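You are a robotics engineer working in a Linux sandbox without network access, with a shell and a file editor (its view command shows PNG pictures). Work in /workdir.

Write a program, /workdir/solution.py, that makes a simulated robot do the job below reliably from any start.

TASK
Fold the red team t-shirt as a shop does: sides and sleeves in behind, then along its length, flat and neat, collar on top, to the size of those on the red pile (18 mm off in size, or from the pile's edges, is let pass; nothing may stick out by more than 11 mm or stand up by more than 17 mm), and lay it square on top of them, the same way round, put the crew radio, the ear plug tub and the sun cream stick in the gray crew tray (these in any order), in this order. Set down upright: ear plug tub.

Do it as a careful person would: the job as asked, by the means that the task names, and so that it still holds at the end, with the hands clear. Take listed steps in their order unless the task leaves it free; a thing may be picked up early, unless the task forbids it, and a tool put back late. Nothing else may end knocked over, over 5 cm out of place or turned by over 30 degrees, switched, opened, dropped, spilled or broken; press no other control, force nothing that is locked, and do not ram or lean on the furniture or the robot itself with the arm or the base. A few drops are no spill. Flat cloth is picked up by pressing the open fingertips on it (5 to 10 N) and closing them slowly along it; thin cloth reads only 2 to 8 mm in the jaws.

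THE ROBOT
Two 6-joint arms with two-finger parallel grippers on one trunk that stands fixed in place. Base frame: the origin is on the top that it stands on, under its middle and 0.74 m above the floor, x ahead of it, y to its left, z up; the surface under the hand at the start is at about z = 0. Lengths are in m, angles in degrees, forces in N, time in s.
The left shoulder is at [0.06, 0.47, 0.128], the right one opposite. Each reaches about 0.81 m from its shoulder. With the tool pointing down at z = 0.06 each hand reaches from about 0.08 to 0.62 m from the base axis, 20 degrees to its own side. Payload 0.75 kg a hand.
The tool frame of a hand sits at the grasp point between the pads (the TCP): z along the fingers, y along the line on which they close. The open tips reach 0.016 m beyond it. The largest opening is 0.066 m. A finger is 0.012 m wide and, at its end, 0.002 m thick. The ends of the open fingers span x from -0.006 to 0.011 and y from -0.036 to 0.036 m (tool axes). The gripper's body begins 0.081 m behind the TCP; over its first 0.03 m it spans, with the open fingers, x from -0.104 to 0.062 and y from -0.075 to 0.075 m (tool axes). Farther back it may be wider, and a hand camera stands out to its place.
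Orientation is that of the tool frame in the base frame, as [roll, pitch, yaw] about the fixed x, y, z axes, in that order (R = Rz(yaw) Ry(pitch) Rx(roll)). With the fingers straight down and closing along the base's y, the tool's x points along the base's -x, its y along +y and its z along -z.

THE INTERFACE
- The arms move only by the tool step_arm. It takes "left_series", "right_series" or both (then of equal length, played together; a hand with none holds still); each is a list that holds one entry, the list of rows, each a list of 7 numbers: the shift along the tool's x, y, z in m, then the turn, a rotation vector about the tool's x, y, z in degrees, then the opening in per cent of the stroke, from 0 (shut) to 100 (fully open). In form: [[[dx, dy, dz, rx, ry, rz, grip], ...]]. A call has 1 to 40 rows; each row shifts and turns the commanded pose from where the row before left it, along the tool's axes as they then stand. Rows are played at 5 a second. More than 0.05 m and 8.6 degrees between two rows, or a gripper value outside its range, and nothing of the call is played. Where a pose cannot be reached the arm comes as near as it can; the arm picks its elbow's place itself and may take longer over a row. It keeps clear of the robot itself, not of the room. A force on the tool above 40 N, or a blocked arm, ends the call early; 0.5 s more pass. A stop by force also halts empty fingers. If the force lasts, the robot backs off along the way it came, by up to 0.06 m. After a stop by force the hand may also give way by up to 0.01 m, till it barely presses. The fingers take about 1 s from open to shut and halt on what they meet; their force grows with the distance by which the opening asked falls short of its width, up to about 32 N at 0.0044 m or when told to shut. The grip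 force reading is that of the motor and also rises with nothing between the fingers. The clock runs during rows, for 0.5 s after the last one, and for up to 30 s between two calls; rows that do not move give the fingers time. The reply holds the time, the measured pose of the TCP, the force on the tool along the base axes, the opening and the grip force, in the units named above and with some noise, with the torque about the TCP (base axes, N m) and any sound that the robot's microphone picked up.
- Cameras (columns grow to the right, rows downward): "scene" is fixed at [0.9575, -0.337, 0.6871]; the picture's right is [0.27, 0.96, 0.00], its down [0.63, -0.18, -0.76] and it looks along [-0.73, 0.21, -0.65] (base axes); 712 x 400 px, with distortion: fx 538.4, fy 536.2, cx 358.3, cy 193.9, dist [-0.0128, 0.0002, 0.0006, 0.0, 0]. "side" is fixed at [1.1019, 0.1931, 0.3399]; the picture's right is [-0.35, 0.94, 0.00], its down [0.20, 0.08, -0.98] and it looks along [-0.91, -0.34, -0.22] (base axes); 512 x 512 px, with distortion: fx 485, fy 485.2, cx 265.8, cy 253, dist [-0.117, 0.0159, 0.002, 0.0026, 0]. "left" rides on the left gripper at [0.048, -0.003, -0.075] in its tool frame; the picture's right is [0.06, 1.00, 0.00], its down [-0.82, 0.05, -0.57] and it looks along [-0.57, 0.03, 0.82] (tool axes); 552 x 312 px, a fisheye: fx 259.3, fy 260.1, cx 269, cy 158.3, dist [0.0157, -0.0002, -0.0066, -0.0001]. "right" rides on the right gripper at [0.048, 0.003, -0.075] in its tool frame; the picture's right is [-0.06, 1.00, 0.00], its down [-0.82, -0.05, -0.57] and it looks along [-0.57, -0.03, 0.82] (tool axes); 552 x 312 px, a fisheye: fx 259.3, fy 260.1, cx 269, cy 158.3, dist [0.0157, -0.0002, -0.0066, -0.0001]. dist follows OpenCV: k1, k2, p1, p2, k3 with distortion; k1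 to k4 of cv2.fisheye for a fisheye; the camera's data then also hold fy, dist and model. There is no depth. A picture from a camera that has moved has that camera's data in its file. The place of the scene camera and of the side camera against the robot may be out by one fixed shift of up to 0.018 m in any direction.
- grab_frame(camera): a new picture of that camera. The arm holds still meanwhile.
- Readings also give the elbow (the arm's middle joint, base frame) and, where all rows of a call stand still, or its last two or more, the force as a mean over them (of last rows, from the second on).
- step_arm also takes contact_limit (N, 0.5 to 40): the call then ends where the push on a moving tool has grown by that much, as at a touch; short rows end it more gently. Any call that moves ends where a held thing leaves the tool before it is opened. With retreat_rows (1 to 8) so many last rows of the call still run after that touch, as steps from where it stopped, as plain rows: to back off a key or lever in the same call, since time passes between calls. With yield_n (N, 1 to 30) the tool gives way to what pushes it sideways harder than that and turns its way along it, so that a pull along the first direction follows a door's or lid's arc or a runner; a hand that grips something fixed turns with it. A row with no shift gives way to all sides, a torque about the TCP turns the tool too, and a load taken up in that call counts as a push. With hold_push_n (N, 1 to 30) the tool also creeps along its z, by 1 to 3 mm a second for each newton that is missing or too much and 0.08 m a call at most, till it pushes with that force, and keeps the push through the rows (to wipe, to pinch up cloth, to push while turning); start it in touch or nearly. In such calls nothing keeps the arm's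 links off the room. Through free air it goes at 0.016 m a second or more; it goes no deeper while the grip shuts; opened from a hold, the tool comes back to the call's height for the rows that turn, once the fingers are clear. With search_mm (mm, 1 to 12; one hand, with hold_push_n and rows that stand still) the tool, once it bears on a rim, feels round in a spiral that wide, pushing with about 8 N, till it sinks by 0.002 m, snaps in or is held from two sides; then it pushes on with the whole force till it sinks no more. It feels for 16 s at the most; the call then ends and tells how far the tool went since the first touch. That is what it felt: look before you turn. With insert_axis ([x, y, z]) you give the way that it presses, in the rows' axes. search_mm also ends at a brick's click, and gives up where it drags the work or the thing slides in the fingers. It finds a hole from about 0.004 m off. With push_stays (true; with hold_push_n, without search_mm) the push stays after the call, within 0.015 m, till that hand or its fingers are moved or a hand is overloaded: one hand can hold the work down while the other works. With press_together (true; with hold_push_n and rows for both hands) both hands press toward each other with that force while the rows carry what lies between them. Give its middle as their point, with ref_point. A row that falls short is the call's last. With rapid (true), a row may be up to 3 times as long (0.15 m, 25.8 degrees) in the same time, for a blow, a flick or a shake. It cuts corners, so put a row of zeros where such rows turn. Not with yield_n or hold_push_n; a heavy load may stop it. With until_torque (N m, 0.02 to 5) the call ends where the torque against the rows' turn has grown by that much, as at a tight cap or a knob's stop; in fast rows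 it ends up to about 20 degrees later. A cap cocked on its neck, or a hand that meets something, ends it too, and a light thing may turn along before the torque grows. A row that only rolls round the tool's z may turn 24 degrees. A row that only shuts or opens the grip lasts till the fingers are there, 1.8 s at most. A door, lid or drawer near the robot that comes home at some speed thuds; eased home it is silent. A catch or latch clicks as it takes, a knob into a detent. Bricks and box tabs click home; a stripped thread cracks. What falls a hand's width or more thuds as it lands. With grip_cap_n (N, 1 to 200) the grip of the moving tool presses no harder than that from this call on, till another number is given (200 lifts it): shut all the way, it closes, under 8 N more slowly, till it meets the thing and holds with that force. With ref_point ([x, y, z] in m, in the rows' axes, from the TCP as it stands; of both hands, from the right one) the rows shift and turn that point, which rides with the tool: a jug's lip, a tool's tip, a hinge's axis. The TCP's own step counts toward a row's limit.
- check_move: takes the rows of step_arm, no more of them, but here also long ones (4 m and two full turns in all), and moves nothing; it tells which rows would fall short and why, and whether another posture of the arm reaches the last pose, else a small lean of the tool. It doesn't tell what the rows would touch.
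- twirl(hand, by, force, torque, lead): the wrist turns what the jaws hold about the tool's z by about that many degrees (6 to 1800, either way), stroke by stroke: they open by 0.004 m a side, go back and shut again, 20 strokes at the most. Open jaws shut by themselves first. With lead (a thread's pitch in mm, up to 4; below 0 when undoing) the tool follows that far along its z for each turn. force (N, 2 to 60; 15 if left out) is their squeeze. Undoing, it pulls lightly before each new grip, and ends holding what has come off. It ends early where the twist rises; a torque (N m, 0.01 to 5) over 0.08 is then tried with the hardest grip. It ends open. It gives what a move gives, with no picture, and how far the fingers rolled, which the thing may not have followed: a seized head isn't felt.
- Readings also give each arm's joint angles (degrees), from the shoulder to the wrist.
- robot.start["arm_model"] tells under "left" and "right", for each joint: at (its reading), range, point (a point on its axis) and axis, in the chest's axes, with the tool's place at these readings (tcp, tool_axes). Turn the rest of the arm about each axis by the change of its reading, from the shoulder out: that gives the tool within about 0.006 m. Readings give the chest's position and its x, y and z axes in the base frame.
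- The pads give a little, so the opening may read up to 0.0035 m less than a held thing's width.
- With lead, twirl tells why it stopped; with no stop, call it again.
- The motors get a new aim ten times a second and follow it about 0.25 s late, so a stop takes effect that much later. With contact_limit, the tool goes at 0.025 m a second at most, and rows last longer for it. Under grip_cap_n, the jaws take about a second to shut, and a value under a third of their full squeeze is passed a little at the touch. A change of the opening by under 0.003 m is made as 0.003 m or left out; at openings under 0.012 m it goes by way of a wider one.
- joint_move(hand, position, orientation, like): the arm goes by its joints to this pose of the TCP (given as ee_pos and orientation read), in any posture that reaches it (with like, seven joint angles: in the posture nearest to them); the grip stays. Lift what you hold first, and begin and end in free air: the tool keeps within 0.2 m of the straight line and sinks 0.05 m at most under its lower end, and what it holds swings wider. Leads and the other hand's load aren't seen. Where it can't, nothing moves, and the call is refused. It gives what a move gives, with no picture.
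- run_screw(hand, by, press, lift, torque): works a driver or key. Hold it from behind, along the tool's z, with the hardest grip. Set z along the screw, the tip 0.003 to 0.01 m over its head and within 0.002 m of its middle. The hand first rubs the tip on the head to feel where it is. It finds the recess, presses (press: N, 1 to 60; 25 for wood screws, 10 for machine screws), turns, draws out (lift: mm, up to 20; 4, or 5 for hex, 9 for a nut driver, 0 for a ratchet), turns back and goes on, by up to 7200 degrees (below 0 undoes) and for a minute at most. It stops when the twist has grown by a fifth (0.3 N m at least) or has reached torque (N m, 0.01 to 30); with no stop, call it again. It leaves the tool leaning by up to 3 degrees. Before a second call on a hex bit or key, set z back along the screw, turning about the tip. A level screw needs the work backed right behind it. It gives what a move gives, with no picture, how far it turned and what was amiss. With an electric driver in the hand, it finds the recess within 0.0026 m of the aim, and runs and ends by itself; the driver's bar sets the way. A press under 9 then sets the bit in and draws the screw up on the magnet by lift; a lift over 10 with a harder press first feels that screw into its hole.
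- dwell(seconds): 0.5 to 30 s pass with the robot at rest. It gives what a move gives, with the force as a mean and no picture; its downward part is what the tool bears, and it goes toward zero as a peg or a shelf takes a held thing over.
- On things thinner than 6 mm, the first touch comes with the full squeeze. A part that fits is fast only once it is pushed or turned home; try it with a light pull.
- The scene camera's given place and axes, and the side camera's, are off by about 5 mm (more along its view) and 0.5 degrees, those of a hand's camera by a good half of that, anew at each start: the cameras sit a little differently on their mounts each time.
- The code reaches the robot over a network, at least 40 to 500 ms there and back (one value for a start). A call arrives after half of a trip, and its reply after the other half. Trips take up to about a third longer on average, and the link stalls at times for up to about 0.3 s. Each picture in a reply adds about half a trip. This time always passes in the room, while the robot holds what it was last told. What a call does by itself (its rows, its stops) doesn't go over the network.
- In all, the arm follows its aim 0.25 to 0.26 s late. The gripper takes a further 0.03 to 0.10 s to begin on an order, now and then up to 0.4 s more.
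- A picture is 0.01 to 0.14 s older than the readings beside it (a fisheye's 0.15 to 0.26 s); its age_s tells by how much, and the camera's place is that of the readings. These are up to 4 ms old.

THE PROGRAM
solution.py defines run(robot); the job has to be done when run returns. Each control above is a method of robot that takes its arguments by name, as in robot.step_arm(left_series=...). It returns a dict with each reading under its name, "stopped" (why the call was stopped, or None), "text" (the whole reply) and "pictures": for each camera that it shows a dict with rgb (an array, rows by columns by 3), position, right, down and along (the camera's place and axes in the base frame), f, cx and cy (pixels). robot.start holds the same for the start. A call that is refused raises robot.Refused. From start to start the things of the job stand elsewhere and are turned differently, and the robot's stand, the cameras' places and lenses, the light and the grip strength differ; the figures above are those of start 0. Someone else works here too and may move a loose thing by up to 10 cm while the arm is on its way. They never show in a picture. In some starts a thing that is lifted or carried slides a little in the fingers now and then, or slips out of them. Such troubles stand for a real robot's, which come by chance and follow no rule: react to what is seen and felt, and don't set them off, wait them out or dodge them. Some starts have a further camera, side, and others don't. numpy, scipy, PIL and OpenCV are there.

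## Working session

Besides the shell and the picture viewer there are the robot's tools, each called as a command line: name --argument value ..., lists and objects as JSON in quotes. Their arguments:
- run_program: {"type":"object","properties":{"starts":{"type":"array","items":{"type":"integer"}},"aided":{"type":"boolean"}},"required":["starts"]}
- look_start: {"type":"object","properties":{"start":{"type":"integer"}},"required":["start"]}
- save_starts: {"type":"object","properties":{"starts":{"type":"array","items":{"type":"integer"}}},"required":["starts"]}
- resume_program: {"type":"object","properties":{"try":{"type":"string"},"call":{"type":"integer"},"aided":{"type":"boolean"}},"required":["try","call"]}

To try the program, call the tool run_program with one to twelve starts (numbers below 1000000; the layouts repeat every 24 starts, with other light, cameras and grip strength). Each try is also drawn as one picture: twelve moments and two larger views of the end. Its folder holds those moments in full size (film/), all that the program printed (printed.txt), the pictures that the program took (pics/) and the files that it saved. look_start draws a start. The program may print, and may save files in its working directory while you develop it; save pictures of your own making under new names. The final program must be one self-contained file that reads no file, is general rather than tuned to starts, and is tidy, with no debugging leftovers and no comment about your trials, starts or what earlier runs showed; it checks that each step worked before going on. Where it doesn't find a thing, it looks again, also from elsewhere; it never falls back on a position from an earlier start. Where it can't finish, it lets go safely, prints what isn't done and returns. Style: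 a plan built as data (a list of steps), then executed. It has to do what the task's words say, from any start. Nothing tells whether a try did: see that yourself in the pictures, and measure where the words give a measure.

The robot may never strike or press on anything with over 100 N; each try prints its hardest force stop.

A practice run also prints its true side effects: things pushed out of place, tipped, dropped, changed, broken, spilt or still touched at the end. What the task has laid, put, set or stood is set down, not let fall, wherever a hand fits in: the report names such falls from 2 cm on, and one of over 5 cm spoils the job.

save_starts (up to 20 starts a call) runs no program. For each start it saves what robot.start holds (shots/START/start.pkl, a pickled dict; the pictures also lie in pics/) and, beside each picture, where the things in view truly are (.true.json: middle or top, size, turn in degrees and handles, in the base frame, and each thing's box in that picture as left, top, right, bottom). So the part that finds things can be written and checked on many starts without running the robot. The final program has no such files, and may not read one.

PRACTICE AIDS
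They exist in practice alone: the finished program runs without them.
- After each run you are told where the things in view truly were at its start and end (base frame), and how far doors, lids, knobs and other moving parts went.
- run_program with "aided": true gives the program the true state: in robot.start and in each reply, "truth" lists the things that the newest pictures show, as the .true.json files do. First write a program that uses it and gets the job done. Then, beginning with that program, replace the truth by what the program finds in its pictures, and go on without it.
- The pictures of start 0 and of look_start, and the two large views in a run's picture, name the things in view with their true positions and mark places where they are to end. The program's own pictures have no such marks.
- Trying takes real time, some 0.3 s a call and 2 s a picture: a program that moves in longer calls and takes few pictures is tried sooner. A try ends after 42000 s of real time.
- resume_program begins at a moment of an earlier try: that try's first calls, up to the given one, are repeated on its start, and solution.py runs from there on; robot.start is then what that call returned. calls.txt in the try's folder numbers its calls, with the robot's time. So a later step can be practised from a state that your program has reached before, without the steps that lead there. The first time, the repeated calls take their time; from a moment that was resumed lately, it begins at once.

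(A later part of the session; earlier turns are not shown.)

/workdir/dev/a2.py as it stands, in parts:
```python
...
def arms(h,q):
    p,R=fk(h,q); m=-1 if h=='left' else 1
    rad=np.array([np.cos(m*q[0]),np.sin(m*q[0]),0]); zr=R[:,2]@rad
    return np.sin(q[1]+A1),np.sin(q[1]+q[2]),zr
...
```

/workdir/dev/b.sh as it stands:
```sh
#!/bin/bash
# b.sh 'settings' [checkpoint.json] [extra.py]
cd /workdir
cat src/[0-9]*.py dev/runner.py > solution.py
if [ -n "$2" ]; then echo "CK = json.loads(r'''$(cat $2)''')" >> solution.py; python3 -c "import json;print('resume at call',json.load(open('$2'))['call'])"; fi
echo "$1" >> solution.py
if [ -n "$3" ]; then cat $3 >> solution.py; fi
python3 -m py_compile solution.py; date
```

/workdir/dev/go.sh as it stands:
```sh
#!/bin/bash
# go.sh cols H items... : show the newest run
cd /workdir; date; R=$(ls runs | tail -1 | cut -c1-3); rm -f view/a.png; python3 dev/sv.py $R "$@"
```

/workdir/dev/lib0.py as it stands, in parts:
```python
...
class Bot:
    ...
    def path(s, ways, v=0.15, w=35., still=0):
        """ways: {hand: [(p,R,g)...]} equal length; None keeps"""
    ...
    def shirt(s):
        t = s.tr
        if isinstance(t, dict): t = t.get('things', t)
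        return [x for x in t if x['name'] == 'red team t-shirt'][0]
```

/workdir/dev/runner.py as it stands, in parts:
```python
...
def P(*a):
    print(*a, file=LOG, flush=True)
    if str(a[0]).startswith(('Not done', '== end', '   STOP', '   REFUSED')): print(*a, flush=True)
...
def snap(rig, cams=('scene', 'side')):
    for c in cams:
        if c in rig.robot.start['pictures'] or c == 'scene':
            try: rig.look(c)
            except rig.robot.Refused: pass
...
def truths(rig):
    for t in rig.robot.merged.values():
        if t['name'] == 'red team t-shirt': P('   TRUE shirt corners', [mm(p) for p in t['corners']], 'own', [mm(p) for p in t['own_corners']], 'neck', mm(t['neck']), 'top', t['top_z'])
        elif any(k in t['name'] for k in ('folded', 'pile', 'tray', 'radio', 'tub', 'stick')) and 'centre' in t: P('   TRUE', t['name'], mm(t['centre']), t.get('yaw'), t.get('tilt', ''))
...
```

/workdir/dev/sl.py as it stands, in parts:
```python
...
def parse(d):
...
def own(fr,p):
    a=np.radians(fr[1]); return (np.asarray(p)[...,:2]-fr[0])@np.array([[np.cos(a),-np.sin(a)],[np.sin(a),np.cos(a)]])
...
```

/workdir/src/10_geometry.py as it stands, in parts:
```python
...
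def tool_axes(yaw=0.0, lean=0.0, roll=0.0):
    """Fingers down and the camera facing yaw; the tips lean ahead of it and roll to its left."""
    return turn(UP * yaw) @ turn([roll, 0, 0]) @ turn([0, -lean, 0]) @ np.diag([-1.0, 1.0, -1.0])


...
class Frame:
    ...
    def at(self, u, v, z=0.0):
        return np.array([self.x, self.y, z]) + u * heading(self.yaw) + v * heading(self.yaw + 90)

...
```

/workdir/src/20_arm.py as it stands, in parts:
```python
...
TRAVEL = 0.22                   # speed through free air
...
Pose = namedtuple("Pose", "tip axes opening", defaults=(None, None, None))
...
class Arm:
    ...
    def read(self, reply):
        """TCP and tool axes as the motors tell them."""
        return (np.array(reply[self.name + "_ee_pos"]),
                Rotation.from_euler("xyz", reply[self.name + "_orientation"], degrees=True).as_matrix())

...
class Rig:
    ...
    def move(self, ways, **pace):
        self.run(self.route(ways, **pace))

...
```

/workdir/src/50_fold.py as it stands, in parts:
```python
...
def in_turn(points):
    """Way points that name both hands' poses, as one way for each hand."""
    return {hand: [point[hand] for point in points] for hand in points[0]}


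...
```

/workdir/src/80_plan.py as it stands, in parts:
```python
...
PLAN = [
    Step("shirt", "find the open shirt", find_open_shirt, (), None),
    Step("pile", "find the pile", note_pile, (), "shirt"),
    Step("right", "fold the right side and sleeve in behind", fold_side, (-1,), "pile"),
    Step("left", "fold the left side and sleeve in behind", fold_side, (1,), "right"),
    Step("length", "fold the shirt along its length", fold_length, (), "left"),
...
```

View /workdir/view/a.png

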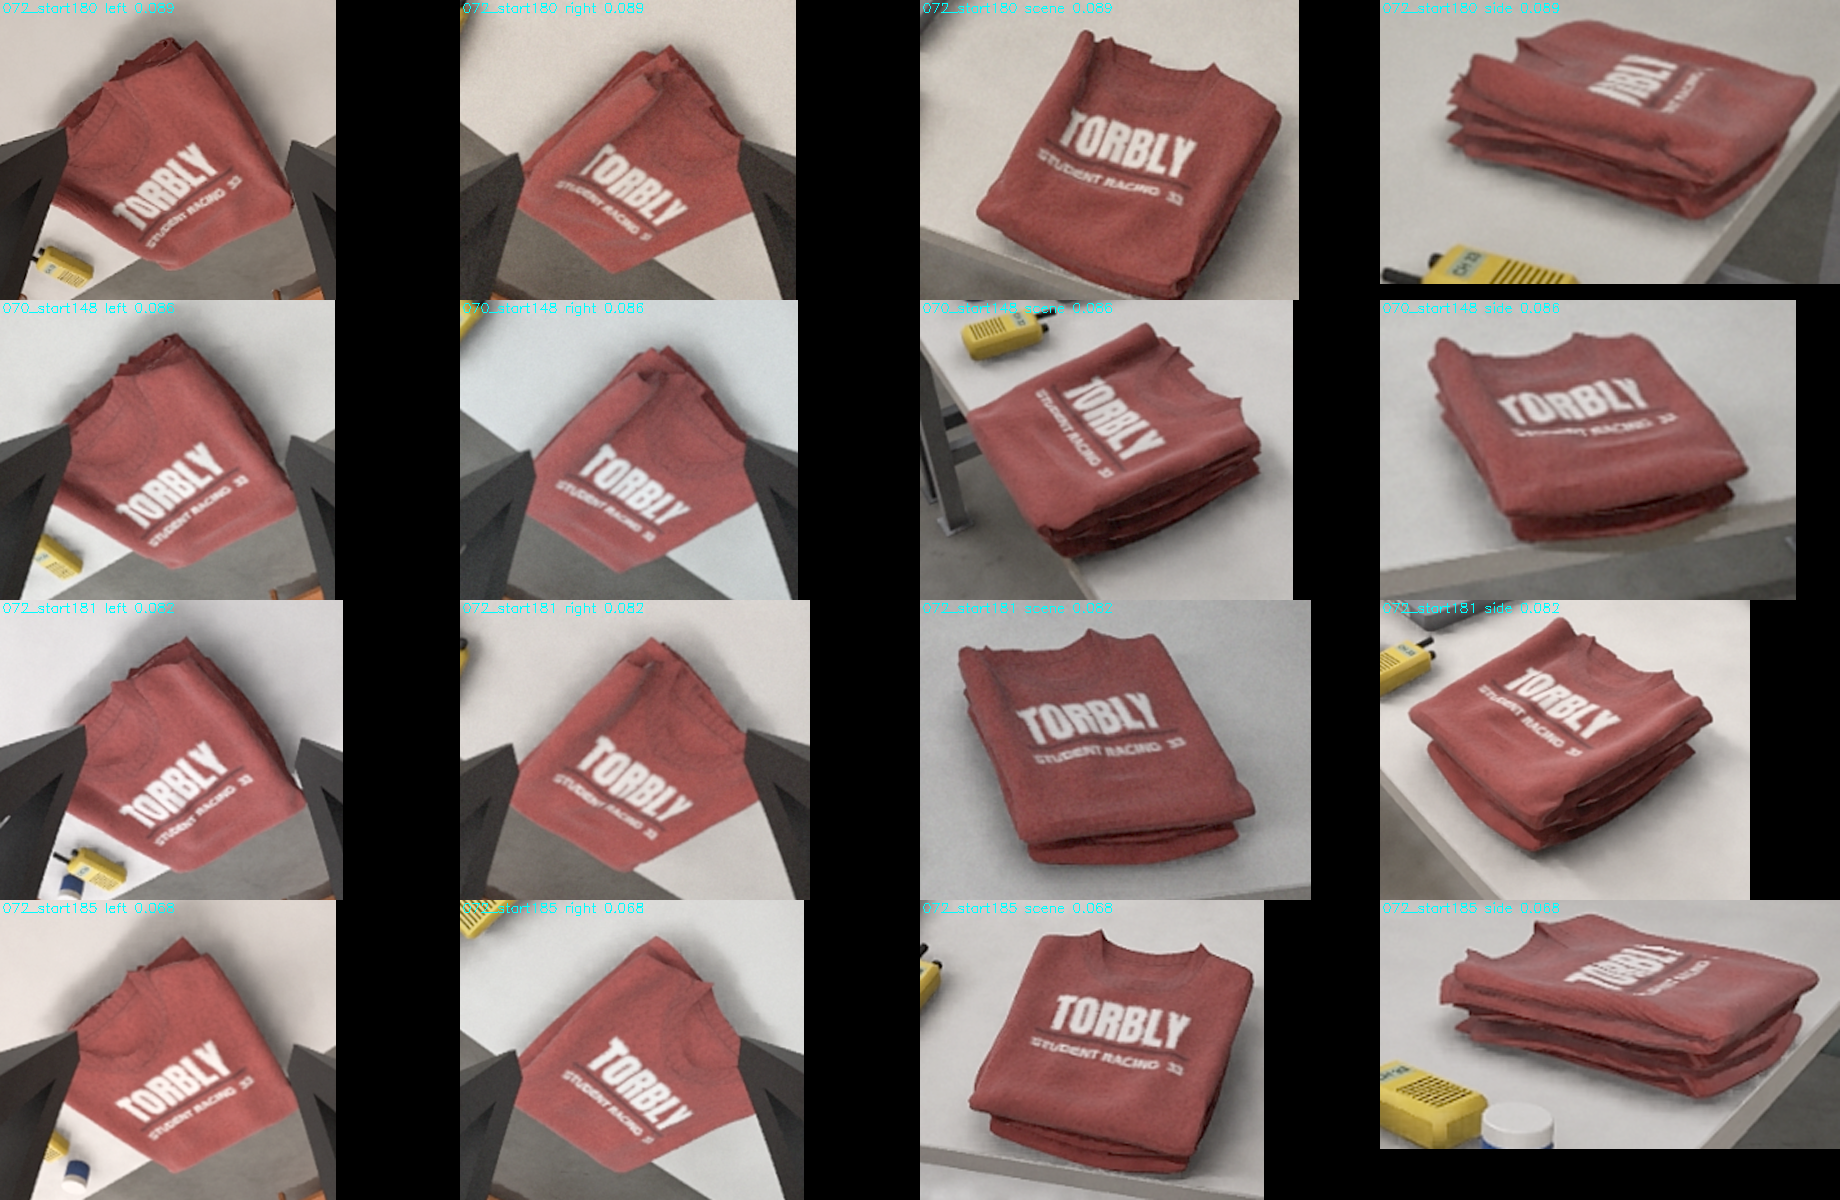

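```bash
cd /workdir; cat > dev/rg.py <<'E'
import sys,glob,re,numpy as np
sys.path.insert(0,'/workdir/dev')
from sl import parse,own,I
X=[]
for a in sys.argv[1:]:
  for d in sorted(glob.glob(f'runs/{a}*')):
    o=parse(d); L=open(d+'/log.txt').read()
    if 'lay' not in o or 'N' not in o['lay'] or 'H' not in o['lay']: continue
    f,l=o['fetch'],o['lay']; k=re.search(r'VARIANT (\d+)',L)
    m=re.findall(r'shirt fit   \((.*?)\)',L[L.index('== lay'):])[0]; sx,sy,syaw=[float(x) for x in m.split(',')]
    S=(np.array([sx,sy]),syaw); Pf=f['fit']
    def ed(fr,s):
        C=own(fr,s['C']); n=C[np.argsort(C[:,0])[:2]]; N=own(fr,s['N']); return N[1]-n[:,1].min(), n[:,1].max()-N[1]
    r0,l0=ed(S,f); r1,l1=ed(Pf,l)
    aside=own(S,Pf[0])[1]; dy=Pf[1]-syaw
    X.append([aside,dy,r0,l0,r1-r0,l1-l0,l['top']*1e3,l['H'][-1][2],l['H'][-1][3],f['top']*1e3])
    print(d[5:].replace('_start','/'),'V'+(k[1] if k else '-'),f'aside {aside:5.1f} dyaw {dy:5.1f} R {r0:.0f}{r1-r0:+.0f} L {l0:.0f}{l1-l0:+.0f} top {f["top"]}->{l["top"]} w {l["H"][-1][2]}/{l["H"][-1][3]}')
X=np.array(X); np.set_printoptions(precision=2,suppress=True,linewidth=200)
print('aside dyaw r0 l0 dR dL top wl wr top0'); print(X.mean(0)); print(X.std(0)); print(np.corrcoef(X.T)[4:7])
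E
python3 dev/rg.py 068 069 070 071 072
```

```text
068/148 V- aside  -2.8 dyaw  -0.1 R 100+9 L 112+6 top 0.043->0.076 w 3.8/4.4
068/150 V- aside   0.9 dyaw   3.0 R 102+0 L 105+16 top 0.04->0.07 w 6.1/6.7
068/160 V- aside   6.6 dyaw   0.7 R 99+11 L 112+18 top 0.04->0.069 w 6.2/5.2
068/162 V- aside   0.2 dyaw   2.4 R 112+2 L 96+1 top 0.039->0.072 w 5.9/5.5
068/164 V- aside   3.6 dyaw   2.4 R 100+13 L 104-16 top 0.045->0.073 w 3.2/6.0
069/145 V- aside  -0.6 dyaw  -0.2 R 94-16 L 100+28 top 0.046->0.069 w 5.6/6.6
069/147 V- aside   2.8 dyaw  -1.2 R 93+3 L 99+27 top 0.043->0.072 w 5.0/5.8
069/148 V- aside  -4.0 dyaw  -2.1 R 97+0 L 109+5 top 0.039->0.074 w 6.8/4.1
069/151 V- aside  -0.5 dyaw   2.1 R 93-2 L 97+21 top 0.045->0.069 w 5.1/4.8
069/155 V- aside   2.3 dyaw   0.3 R 92-3 L 112+9 top 0.048->0.074 w 4.3/6.5
069/156 V- aside   0.1 dyaw  -0.1 R 93-9 L 105+17 top 0.04->0.075 w 7.0/5.8
069/160 V- aside   1.0 dyaw   0.5 R 91-1 L 112+4 top 0.041->0.068 w 6.2/6.7
069/161 V- aside   2.5 dyaw  -0.9 R 92+15 L 98+11 top 0.045->0.077 w 5.7/5.7
069/164 V- aside   0.3 dyaw   0.8 R 94-4 L 102+18 top 0.04->0.076 w 6.8/6.8
069/165 V- aside   1.9 dyaw  -2.5 R 99+16 L 99-2 top 0.044->0.073 w 5.6/7.1
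069/166 V- aside   2.1 dyaw  -0.2 R 102-12 L 104+23 top 0.04->0.074 w 6.4/4.8
069/167 V- aside  -0.4 dyaw   0.2 R 101+12 L 98+20 top 0.04->0.069 w 5.1/5.1
070/145 V- aside   2.1 dyaw   0.2 R 102-13 L 100+12 top 0.042->0.074 w 6.2/4.8
070/148 V- aside   1.2 dyaw  -0.1 R 99-5 L 100+16 top 0.042->0.086 w 5.4/3.5
070/155 V- aside   5.3 dyaw   2.0 R 94-15 L 105+30 top 0.039->0.074 w 5.0/5.6
070/156 V- aside  -0.1 dyaw  -0.9 R 97+16 L 101+10 top 0.042->0.074 w 6.7/5.5
070/160 V- aside   5.3 dyaw   1.6 R 93-13 L 100+35 top 0.046->0.072 w 4.1/6.9
070/161 V- aside  -3.5 dyaw  -0.6 R 109-9 L 101+9 top 0.047->0.077 w 4.9/6.8
070/166 V- aside  -2.1 dyaw   0.6 R 91+5 L 97+22 top 0.04->0.071 w 4.0/6.4
070/167 V- aside   4.2 dyaw  -0.1 R 101+6 L 59+56 top 0.045->0.072 w 6.3/4.2
070/170 V- aside   0.4 dyaw  -1.7 R 101+10 L 82+10 top 0.043->0.074 w 6.8/4.7
070/173 V- aside   4.4 dyaw   0.3 R 94-4 L 107+10 top 0.04->0.071 w 6.0/7.0
070/177 V- aside   0.8 dyaw   0.9 R 107-10 L 99+25 top 0.041->0.076 w 4.6/4.1
070/181 V- aside  -0.3 dyaw   0.4 R 101+7 L 100+11 top 0.04->0.072 w 5.2/6.3
071/168 V0 aside   0.8 dyaw   0.0 R 102+10 L 99+15 top 0.045->0.071 w 6.2/6.4
071/169 V1 aside   3.5 dyaw   1.4 R 98+4 L 111+5 top 0.038->0.075 w 5.5/6.6
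071/170 V2 aside  -1.7 dyaw  -1.3 R 101-6 L 88+11 top 0.043->0.071 w 5.4/6.4
071/171 V0 aside   0.2 dyaw   1.9 R 110+6 L 92+27 top 0.045->0.075 w 5.6/5.6
071/172 V1 aside   2.4 dyaw   0.1 R 99-4 L 108+33 top 0.041->0.076 w 5.8/5.4
071/173 V2 aside   4.1 dyaw  -0.5 R 93-8 L 112+8 top 0.043->0.075 w 6.5/6.4
071/174 V0 aside   3.3 dyaw  -2.0 R 92+7 L 111-2 top 0.042->0.074 w 6.5/6.7
071/175 V1 aside   6.1 dyaw  -0.3 R 98+13 L 103+8 top 0.044->0.073 w 4.8/5.3
071/176 V2 aside   2.1 dyaw   0.1 R 101-2 L 99+26 top 0.04->0.07 w 4.2/4.4
071/177 V0 aside   3.4 dyaw   1.2 R 109-12 L 97+24 top 0.04->0.076 w 6.5/5.8
071/178 V1 aside  -0.2 dyaw  -1.5 R 93+10 L 106+2 top 0.044->0.072 w 6.8/4.8
071/179 V2 aside   2.9 dyaw   1.1 R 94-12 L 106+22 top 0.042->0.075 w 6.3/6.0
072/180 V0 aside   2.1 dyaw  -1.1 R 100-20 L 104+32 top 0.041->0.089 w 6.1/4.3
072/181 V1 aside  -0.1 dyaw   0.4 R 99-12 L 112+13 top 0.04->0.082 w 5.8/6.7
072/182 V0 aside   5.1 dyaw   2.7 R 92+11 L 91+26 top 0.044->0.076 w 5.2/4.1
072/183 V1 aside  -2.6 dyaw   1.5 R 96+23 L 101+26 top 0.044->0.075 w 4.8/3.8
072/184 V0 aside  -4.3 dyaw  -0.7 R 94+2 L 99+13 top 0.043->0.073 w 4.3/4.6
072/185 V1 aside  -3.0 dyaw  -2.3 R 103+8 L 103+3 top 0.039->0.068 w 6.2/6.3
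072/186 V0 aside  -2.3 dyaw   0.7 R 113-4 L 82+20 top 0.042->0.071 w 5.0/6.5
072/187 V1 aside  -0.4 dyaw   2.0 R 112-9 L 101+20 top 0.044->0.073 w 3.8/5.6
072/188 V0 aside  -0.6 dyaw   1.3 R 100+1 L 97+11 top 0.045->0.074 w 6.0/5.2
072/189 V1 aside  -1.4 dyaw  -2.6 R 98+4 L 99+28 top 0.049->0.077 w 4.0/4.3
072/190 V0 aside   5.7 dyaw   1.5 R 98-1 L 98+18 top 0.041->0.076 w 6.9/6.9
072/191 V1 aside  -0.6 dyaw   0.0 R 100+5 L 102+3 top 0.04->0.071 w 5.3/3.4
aside dyaw r0 l0 dR dL top wl wr top0
[  1.1    0.21  98.77 100.75   0.41  15.89  73.79   5.54   5.56  42.34]
[ 2.67  1.36  5.72  8.91  9.82 11.78  3.83  0.94  1.02  2.52]
[[-0.09 -0.15 -0.1  -0.14  1.   -0.34 -0.29 -0.08 -0.15  0.14]
 [ 0.19  0.19  0.02 -0.47 -0.34  1.    0.13 -0.05 -0.25  0.12]
 [ 0.07 -0.09  0.04  0.12 -0.29  0.13  1.    0.07 -0.26  0.04]]
```

```bash
cd /workdir; cat > dev/x_sm.py <<'E'
def smooth_x(job):
    rig, f = job.rig, job.shirt.frame
    def both(v, z): return {h: Pose(f.at(0.068, a.side * v, z), tool_axes(f.yaw - 90 * a.side, 38), 0.06) for h, a in rig.arms.items()}
    snap(rig); truths(rig)
    for z in ZS:
        rig.move(in_turn([both(0.06, 0.13), both(0.06, z + 0.01)]), speed=TRAVEL)
        rig.move(in_turn([both(0.06, z), both(0.135, z)]), speed=0.08)
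        rig.move(in_turn([both(0.17, 0.13)]), speed=TRAVEL)
        P('  at', z); snap(rig); truths(rig)
PLAN[7] = PLAN[7]._replace(action=smooth_x)
E
dev/b.sh "STOP='return'; SIDES=(); ZS=(0.072,0.066,0.060)" runs/072_start180/ck_lay.json dev/x_sm.py
```

```text
resume at call 153
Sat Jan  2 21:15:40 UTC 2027
```

resume_program --try "072_start180" --call 153 --aided true

```text
start 180: the program ran to its end; ended at 356 s after 19 calls; force stops 0; side effects: te pile was pushed out of place; picture: runs/073_start180/film.png
truly, at the start (base frame, m): red team t-shirt middle [0.321, 0.05, 0.002], its own corners (two of the hem, then the upper outer ends) [[0.581, -0.132, 0.002], [0.581, 0.232, 0.003], [0.194, 0.324, 0.003], [0.194, -0.224, 0.003]], the middle of its top edge [0.097, 0.05, 0.002], 100% lying open; crew radio middle [0.506, -0.24, 0.015], turned 97.0 degrees; gray crew tray top [0.335, -0.35, 0.004], turned 90.0 degrees; ear plug tub middle [0.471, -0.339, 0.023], turned 81.0 degrees; sun cream stick middle [0.522, -0.433, 0.035], turned 108.0 degrees; folded team t-shirt middle [0.402, 0.454, 0.031], turned 88.0 degrees; folded team t-shirt middle [0.404, 0.453, 0.01], turned 85.0 degrees; gray crew tray middle [0.335, -0.35, 0.015], turned 90.0 degrees
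truly, at the end (base frame, m): red team t-shirt middle [0.492, 0.035, 0.051], its own corners (two of the hem, then the upper outer ends) [[0.366, -0.001, 0.051], [0.38, 0.099, 0.051], [0.425, 0.003, 0.053], [0.45, 0.077, 0.049]], the middle of its top edge [0.377, 0.026, 0.049], 29% lying open; crew radio middle [0.506, -0.24, 0.015], turned 97.0 degrees; gray crew tray top [0.335, -0.35, 0.004], turned 90.0 degrees; ear plug tub middle [0.471, -0.339, 0.023], turned 81.0 degrees; sun cream stick middle [0.522, -0.433, 0.035], turned 108.0 degrees; folded team t-shirt middle [0.479, 0.037, 0.031], turned 88.0 degrees; folded team t-shirt middle [0.479, 0.039, 0.01], turned 88.0 degrees; gray crew tray middle [0.335, -0.35, 0.015], turned 90.0 degrees
== end t=352 real=1235 call=172
```

```bash
cd /workdir; D=runs/$(ls runs | tail -1); grep "TRUE \(shirt\|folded\)\|  at\|STOP\|==\|smooth\|Not done" $D/log.txt | cut -c1-220; CR=0.1 B=0.33,0.66,-0.13,0.2 dev/go.sh 4 330 return:0,2,4,6,1,3,5,7
```

```text
== return t=328 real=1136 call=153
   TRUE shirt corners [[393, 157, 37], [368, -58, 42], [596, -71, 48], [609, 126, 55]] own [[366, -1, 52], [380, 98, 51], [425, 3, 54], [450, 77, 49]] neck [378, 21, 50] top 0.089
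   smooth_x #157 t=336.1 l [415, 173, 73] e[0, 0, 1] F[6, -3, -2] w60.0 | r [408, -95, 73] e[0, 1, 1] F[7, 5, -3] w60.0
  at 0.072
   TRUE shirt corners [[393, 157, 37], [368, -58, 42], [596, -71, 48], [609, 126, 56]] own [[366, -1, 52], [380, 99, 51], [425, 3, 54], [450, 77, 49]] neck [377, 21, 49] top 0.079
   TRUE folded team t-shirt [479, 37, 31] 88.0 0
   TRUE folded team t-shirt [479, 39, 10] 88.0 0
   smooth_x #162 t=343.3 l [414, 172, 67] e[-1, -2, 1] F[7, -4, -2] w60.0 | r [409, -96, 67] e[1, 0, 1] F[6, 6, -2] w60.0
  at 0.066
   TRUE shirt corners [[393, 157, 36], [368, -58, 42], [596, -71, 48], [609, 126, 56]] own [[366, -1, 51], [380, 99, 51], [425, 3, 54], [450, 77, 49]] neck [377, 22, 50] top 0.074
   TRUE folded team t-shirt [479, 37, 31] 88.0 0
   TRUE folded team t-shirt [479, 39, 10] 88.0 0
   smooth_x #166 t=348.5 l [413, 97, 72] e[0, -2, 2] F[1, 0, 3] w60.0 | r [410, -22, 72] e[0, -1, 2] F[1, 1, 3] w60.0
   smooth_x #167 t=350.8 l [415, 173, 60] e[0, -1, 0] F[6, -3, -3] w60.0 | r [407, -97, 61] e[-1, -1, 1] F[4, 4, -4] w60.0
  at 0.06
   TRUE shirt corners [[393, 158, 36], [389, -82, 57], [596, -71, 49], [609, 126, 56]] own [[366, -1, 51], [380, 99, 51], [425, 3, 53], [450, 77, 49]] neck [377, 26, 49] top 0.073
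   TRUE folded team t-shirt [479, 37, 31] 88.0 0
   TRUE folded team t-shirt [479, 39, 10] 88.0 0
   TRUE shirt corners [[393, 158, 36], [389, -82, 57], [596, -71, 49], [609, 126, 56]] own [[366, -1, 51], [380, 99, 51], [425, 3, 53], [450, 77, 49]] neck [377, 26, 49] top 0.073
   TRUE folded team t-shirt [479, 37, 31] 88.0 0
   TRUE folded team t-shirt [479, 39, 10] 88.0 0
== end t=352 real=1235 call=172
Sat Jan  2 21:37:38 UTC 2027
```

View /workdir/view/a.png

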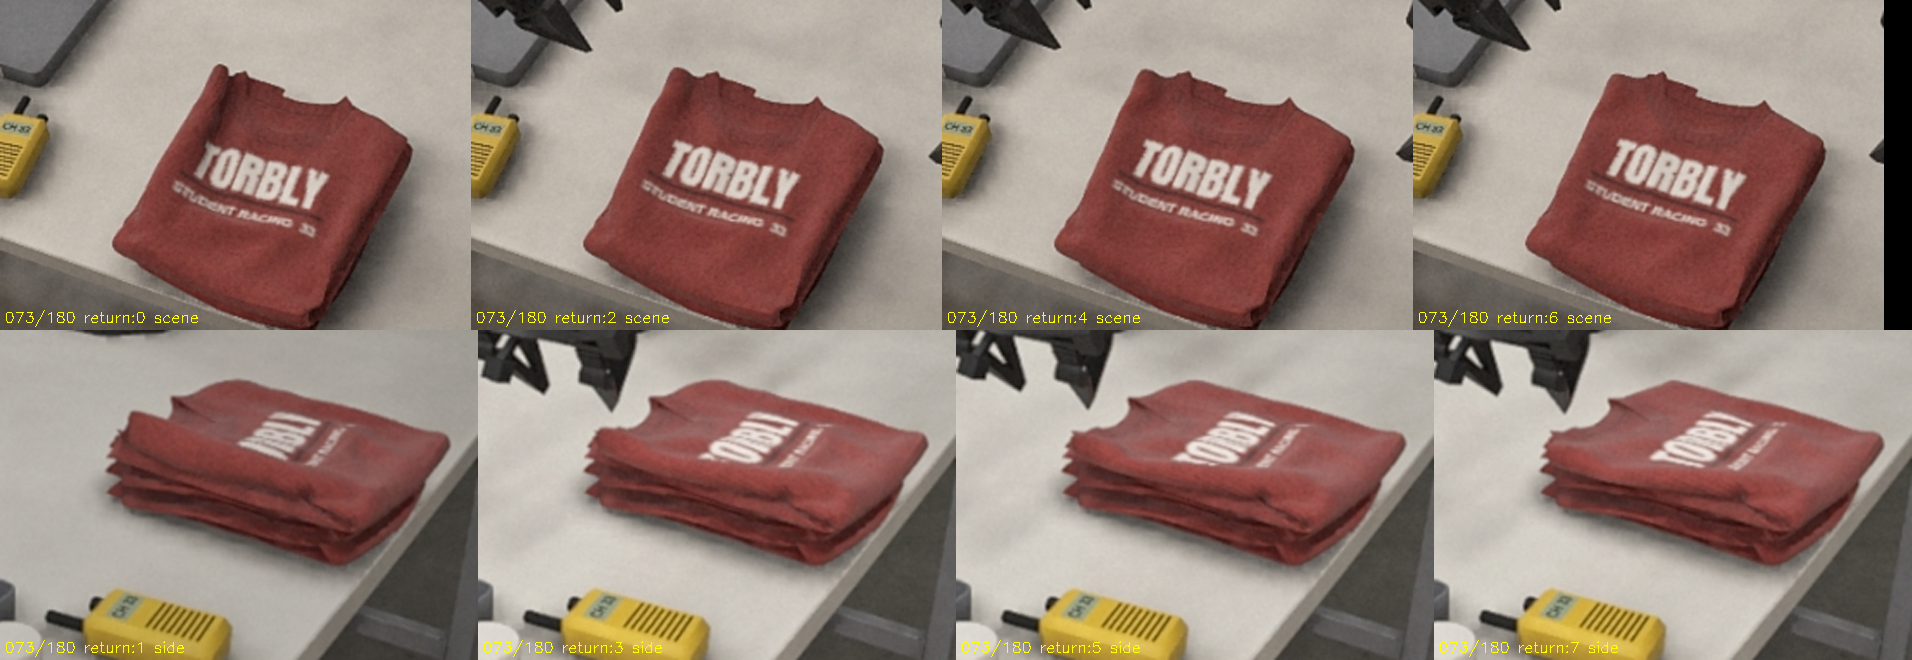

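```bash
cd /workdir; for d in runs/0{41,55,56,65,68,72}_*; do echo "$d: $(awk '/^== /{s=$2} s~/stick|tub|radio|tray/ && /spot/ {n[s]++} s~/stick|tub|radio|tray/ && /STOP|LYING|SOUND/ {x=x " [" s ":" substr($0,1,90) "]"} END{for(k in n) printf "%s=%d ",k,n[k]; print x}' $d/log.txt)"; done; grep -l "trying again" runs/*/printed.txt; sed -n '/== stick/,$p' runs/072_start180/log.txt | cut -c1-150 | head -70
```

```text
runs/041_start100: 
runs/041_start101: 
runs/041_start102: 
runs/055_start144: tub=7 radio=7 stick=7 tray=9 
runs/056_start133: tub=8 radio=7 stick=7 tray=9 
runs/056_start146: tub=7 radio=7 stick=7 tray=9 
runs/065_start150: tub=7 radio=7 stick=7 tray=9 
runs/065_start153: tub=7 radio=7 stick=7 tray=9 
runs/065_start158: tub=7 radio=7 stick=19 tray=21 
runs/068_start148: tub=7 radio=7 stick=7 tray=9 
runs/068_start150: tub=7 radio=7 stick=7 tray=9 
runs/068_start151: tub=11 radio=7 stick=7 tray=9 
runs/068_start160: tub=7 radio=8 stick=7 tray=9 
runs/068_start162: tub=7 radio=7 stick=7 tray=9 
runs/068_start164: tub=7 radio=7 stick=7 tray=15 
runs/072_start180: tub=7 radio=7 stick=7 tray=9 
runs/072_start181: tub=7 radio=7 stick=7 tray=9 
runs/072_start182: tub=16 radio=7 stick=19 tray=18 
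runs/072_start183: tub=7 radio=7 stick=8 tray=9 
runs/072_start184: tub=7 radio=10 stick=7 tray=9 
runs/072_start185: tub=7 radio=7 stick=7 tray=9 
runs/072_start186: tub=7 radio=11 stick=7 tray=9 
runs/072_start187: tub=7 radio=7 stick=7 tray=9 
runs/072_start188: tub=7 radio=7 stick=7 tray=9 
runs/072_start189: tub=7 radio=7 stick=13 tray=9 
runs/072_start190: tub=7 radio=7 stick=7 tray=9 
runs/072_start191: tub=7 radio=7 stick=7 tray=9 
== stick t=450 real=1330 call=197
   match (335,-350,0.0) 0.86
   tray guess (335,-350,0.0) fit (334,-347,0.1) misfit 1.0 seen 0.75 [view 0]
   spot sun cream stick (525,-431,0.0) [view 0]
   spot ear plug tub (471,-335,0.0) [view 0]
   spot crew radio (521,-234,9.4) [view 0]
   spot sun cream stick (523,-428,0.0) [view 1]
   take #203 t=462.3 r [527, -428, 24] e[2, 0, 2] F[1, -1, 3] w66.0
   run #204 t=465.6 r [526, -428, 22] e[1, 0, 0] F[-2, -1, 4] w34.8
   set_down #205 t=467.3 r [525, -428, 67] e[0, 0, -1] F[1, 0, -5] w34.8
   set_down #206 t=470.5 r [294, -397, 68] e[2, -2, 0] F[6, 0, -2] w34.8
   set_down #207 t=472.9 r [292, -395, 26] e[1, -1, 2] F[0, 1, 12] w34.8
   raise_hand #208 t=474.9 r [292, -395, 24] e[1, -1, 0] F[0, -1, 0] w52.8
   match (335,-345,5.0) 0.74
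   tray guess (335,-345,5.0) fit (334,-347,0.1) misfit 0.8 seen 0.63 [view 2]
   spot sun cream stick (288,-399,0.0) [view 2]
   spot ear plug tub (472,-335,0.0) [view 2]
   spot crew radio (520,-234,10.3) [view 2]
== tub t=479 real=1350 call=211
   match (335,-350,0.0) 0.74
   tray guess (335,-350,0.0) fit (334,-347,-0.1) misfit 1.0 seen 0.63 [view 0]
   spot sun cream stick (288,-399,0.0) [view 0]
   spot ear plug tub (471,-335,0.0) [view 0]
   spot crew radio (520,-234,189.5) [view 0]
   spot ear plug tub (471,-334,0.0) [view 1]
   take #217 t=490.7 r [474, -334, 13] e[0, 1, 1] F[0, 0, 3] w65.8
   run #218 t=493.8 r [473, -334, 12] e[0, 0, 0] F[-1, 0, 3] w40.9
   set_down #219 t=495.4 r [472, -335, 57] e[-1, -1, -1] F[0, 0, -4] w40.9
   set_down #220 t=497.8 r [378, -388, 59] e[0, 2, 1] F[7, 2, -2] w40.9
   set_down #221 t=500.2 r [378, -389, 15] e[1, 0, 1] F[0, 0, 7] w40.9
   raise_hand #222 t=502.1 r [377, -390, 14] e[0, 0, 0] F[-1, 1, 0] w58.9
   match (330,-350,0.0) 0.65
   tray guess (330,-350,0.0) fit (335,-347,0.4) misfit 0.9 seen 0.61 [view 2]
   spot sun cream stick (288,-399,0.0) [view 2]
   spot ear plug tub (377,-394,0.0) [view 2]
   spot crew radio (521,-234,9.4) [view 2]
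== radio t=507 real=1369 call=225
   match (335,-345,5.0) 0.66
   tray guess (335,-345,5.0) fit (334,-347,0.1) misfit 0.8 seen 0.58 [view 0]
   spot sun cream stick (287,-400,0.0) [view 0]
   spot ear plug tub (377,-394,0.0) [view 0]
   spot crew radio (521,-234,9.0) [view 0]
   spot crew radio (519,-234,7.5) [view 1]
   take #231 t=519.4 r [523, -233, 7] e[2, 1, 2] F[1, 0, 3] w65.8
   run #232 t=521.7 r [523, -233, 5] e[2, 0, 0] F[-2, -1, 3] w51.4
   set_down #233 t=523.3 r [522, -235, 48] e[1, -2, -3] F[2, 0, -6] w51.4
   set_down #234 t=526.3 r [337, -317, 52] e[1, -2, 1] F[5, 3, -4] w51.4
   set_down #235 t=528.7 r [338, -316, 9] e[2, 0, 2] F[2, 2, 8] w51.4
   raise_hand #236 t=530.9 r [337, -316, 8] e[1, 0, 1] F[1, 1, 3] w66.0
   match (335,-345,5.0) 0.47
   tray guess (335,-345,5.0) fit (335,-348,0.5) misfit 0.8 seen 0.56 [view 2]
   spot sun cream stick (288,-399,0.0) [view 2]
   spot ear plug tub (377,-394,0.0) [view 2]
   spot crew radio (335,-317,-1.4) [view 2]
== tray t=536 real=1387 call=239
   match (335,-345,5.0) 0.47
   tray guess (335,-345,5.0) fit (335,-348,0.8) misfit 0.7 seen 0.55 [view 0]
   spot sun cream stick (287,-399,0.0) [view 0]
   spot ear plug tub (377,-394,0.0) [view 0]
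   spot crew radio (335,-317,-0.4) [view 0]
   match (335,-345,5.0) 0.48
   tray guess (335,-345,5.0) fit (334,-348,0.3) misfit 0.9 seen 0.60 [view 1]
   spot sun cream stick (287,-400,0.0) [view 1]
   spot ear plug tub (377,-394,0.0) [view 1]
   spot crew radio (335,-317,-1.0) [view 1]
   match (335,-345,5.0) 0.47
   tray guess (335,-345,5.0) fit (335,-348,0.5) misfit 0.7 seen 0.56 [view 2]
   spot sun cream stick (288,-399,0.0) [view 2]
   spot ear plug tub (377,-393,0.0) [view 2]
   spot crew radio (335,-317,-1.1) [view 2]awk: fatal: cannot open file `runs/041_start100/log.txt' for reading: No such file or directory
awk: fatal: cannot open file `runs/041_start101/log.txt' for reading: No such file or directory
awk: fatal: cannot open file `runs/041_start102/log.txt' for reading: No such file or directory
```

```bash
cd /workdir && ls && ls src dev && wc -l src/*.py
```

```text
__pycache__
dev
pics
runs
shots
solution.py
src
src_old1
src_old2
src_old3
src_old4
src_old5
start0
view
dev:
a1.py
a10.py
a11.py
a12.py
a13.py
a14.py
a15.py
a2.py
a3.pkl
a3.py
a4.py
a5.py
a6.py
a7.py
a8.py
a9.py
b.sh
cam.py
dbg.py
dry.py
dv.py
e1.py
e10.py
e11.py
e12.py
e13.py
e14.py
e15.py
e16.py
e17.py
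e18.py
e19.py
e2.py
e20.py
e21.py
e22.py
e23.py
e24.py
e25.py
e26.py
e27.py
e28.py
e29.py
e3.py
e30.py
e31.py
e32.py
e4.py
e40.py
e41.py
e5.py
e6.py
e7.py
e8.py
e9.py
ed.py
ev.py
feas.py
fold_common.py
fv.py
go.sh
kin.py
lg.sh
lib0.py
mont.py
off.py
pileo.py
pu.py
pv.py
rg.py
runner.py
sl.py
sp.py
sv.py
t1.py
t2.py
t3.py
tl.py
top.py
truth.py
two.py
wd.py
x_f.py
x_lay.py
x_lay2.py
x_p.py
x_sm.py
xl.sh

src:
00_head.py
10_geometry.py
20_arm.py
30_vision.py
40_calibrate.py
50_fold.py
60_pile.py
70_tray.py
80_plan.py
90_run.py
   23 src/00_head.py
   81 src/10_geometry.py
  205 src/20_arm.py
  206 src/30_vision.py
  162 src/40_calibrate.py
  152 src/50_fold.py
  217 src/60_pile.py
  218 src/70_tray.py
   32 src/80_plan.py
   33 src/90_run.py
 1329 total
```

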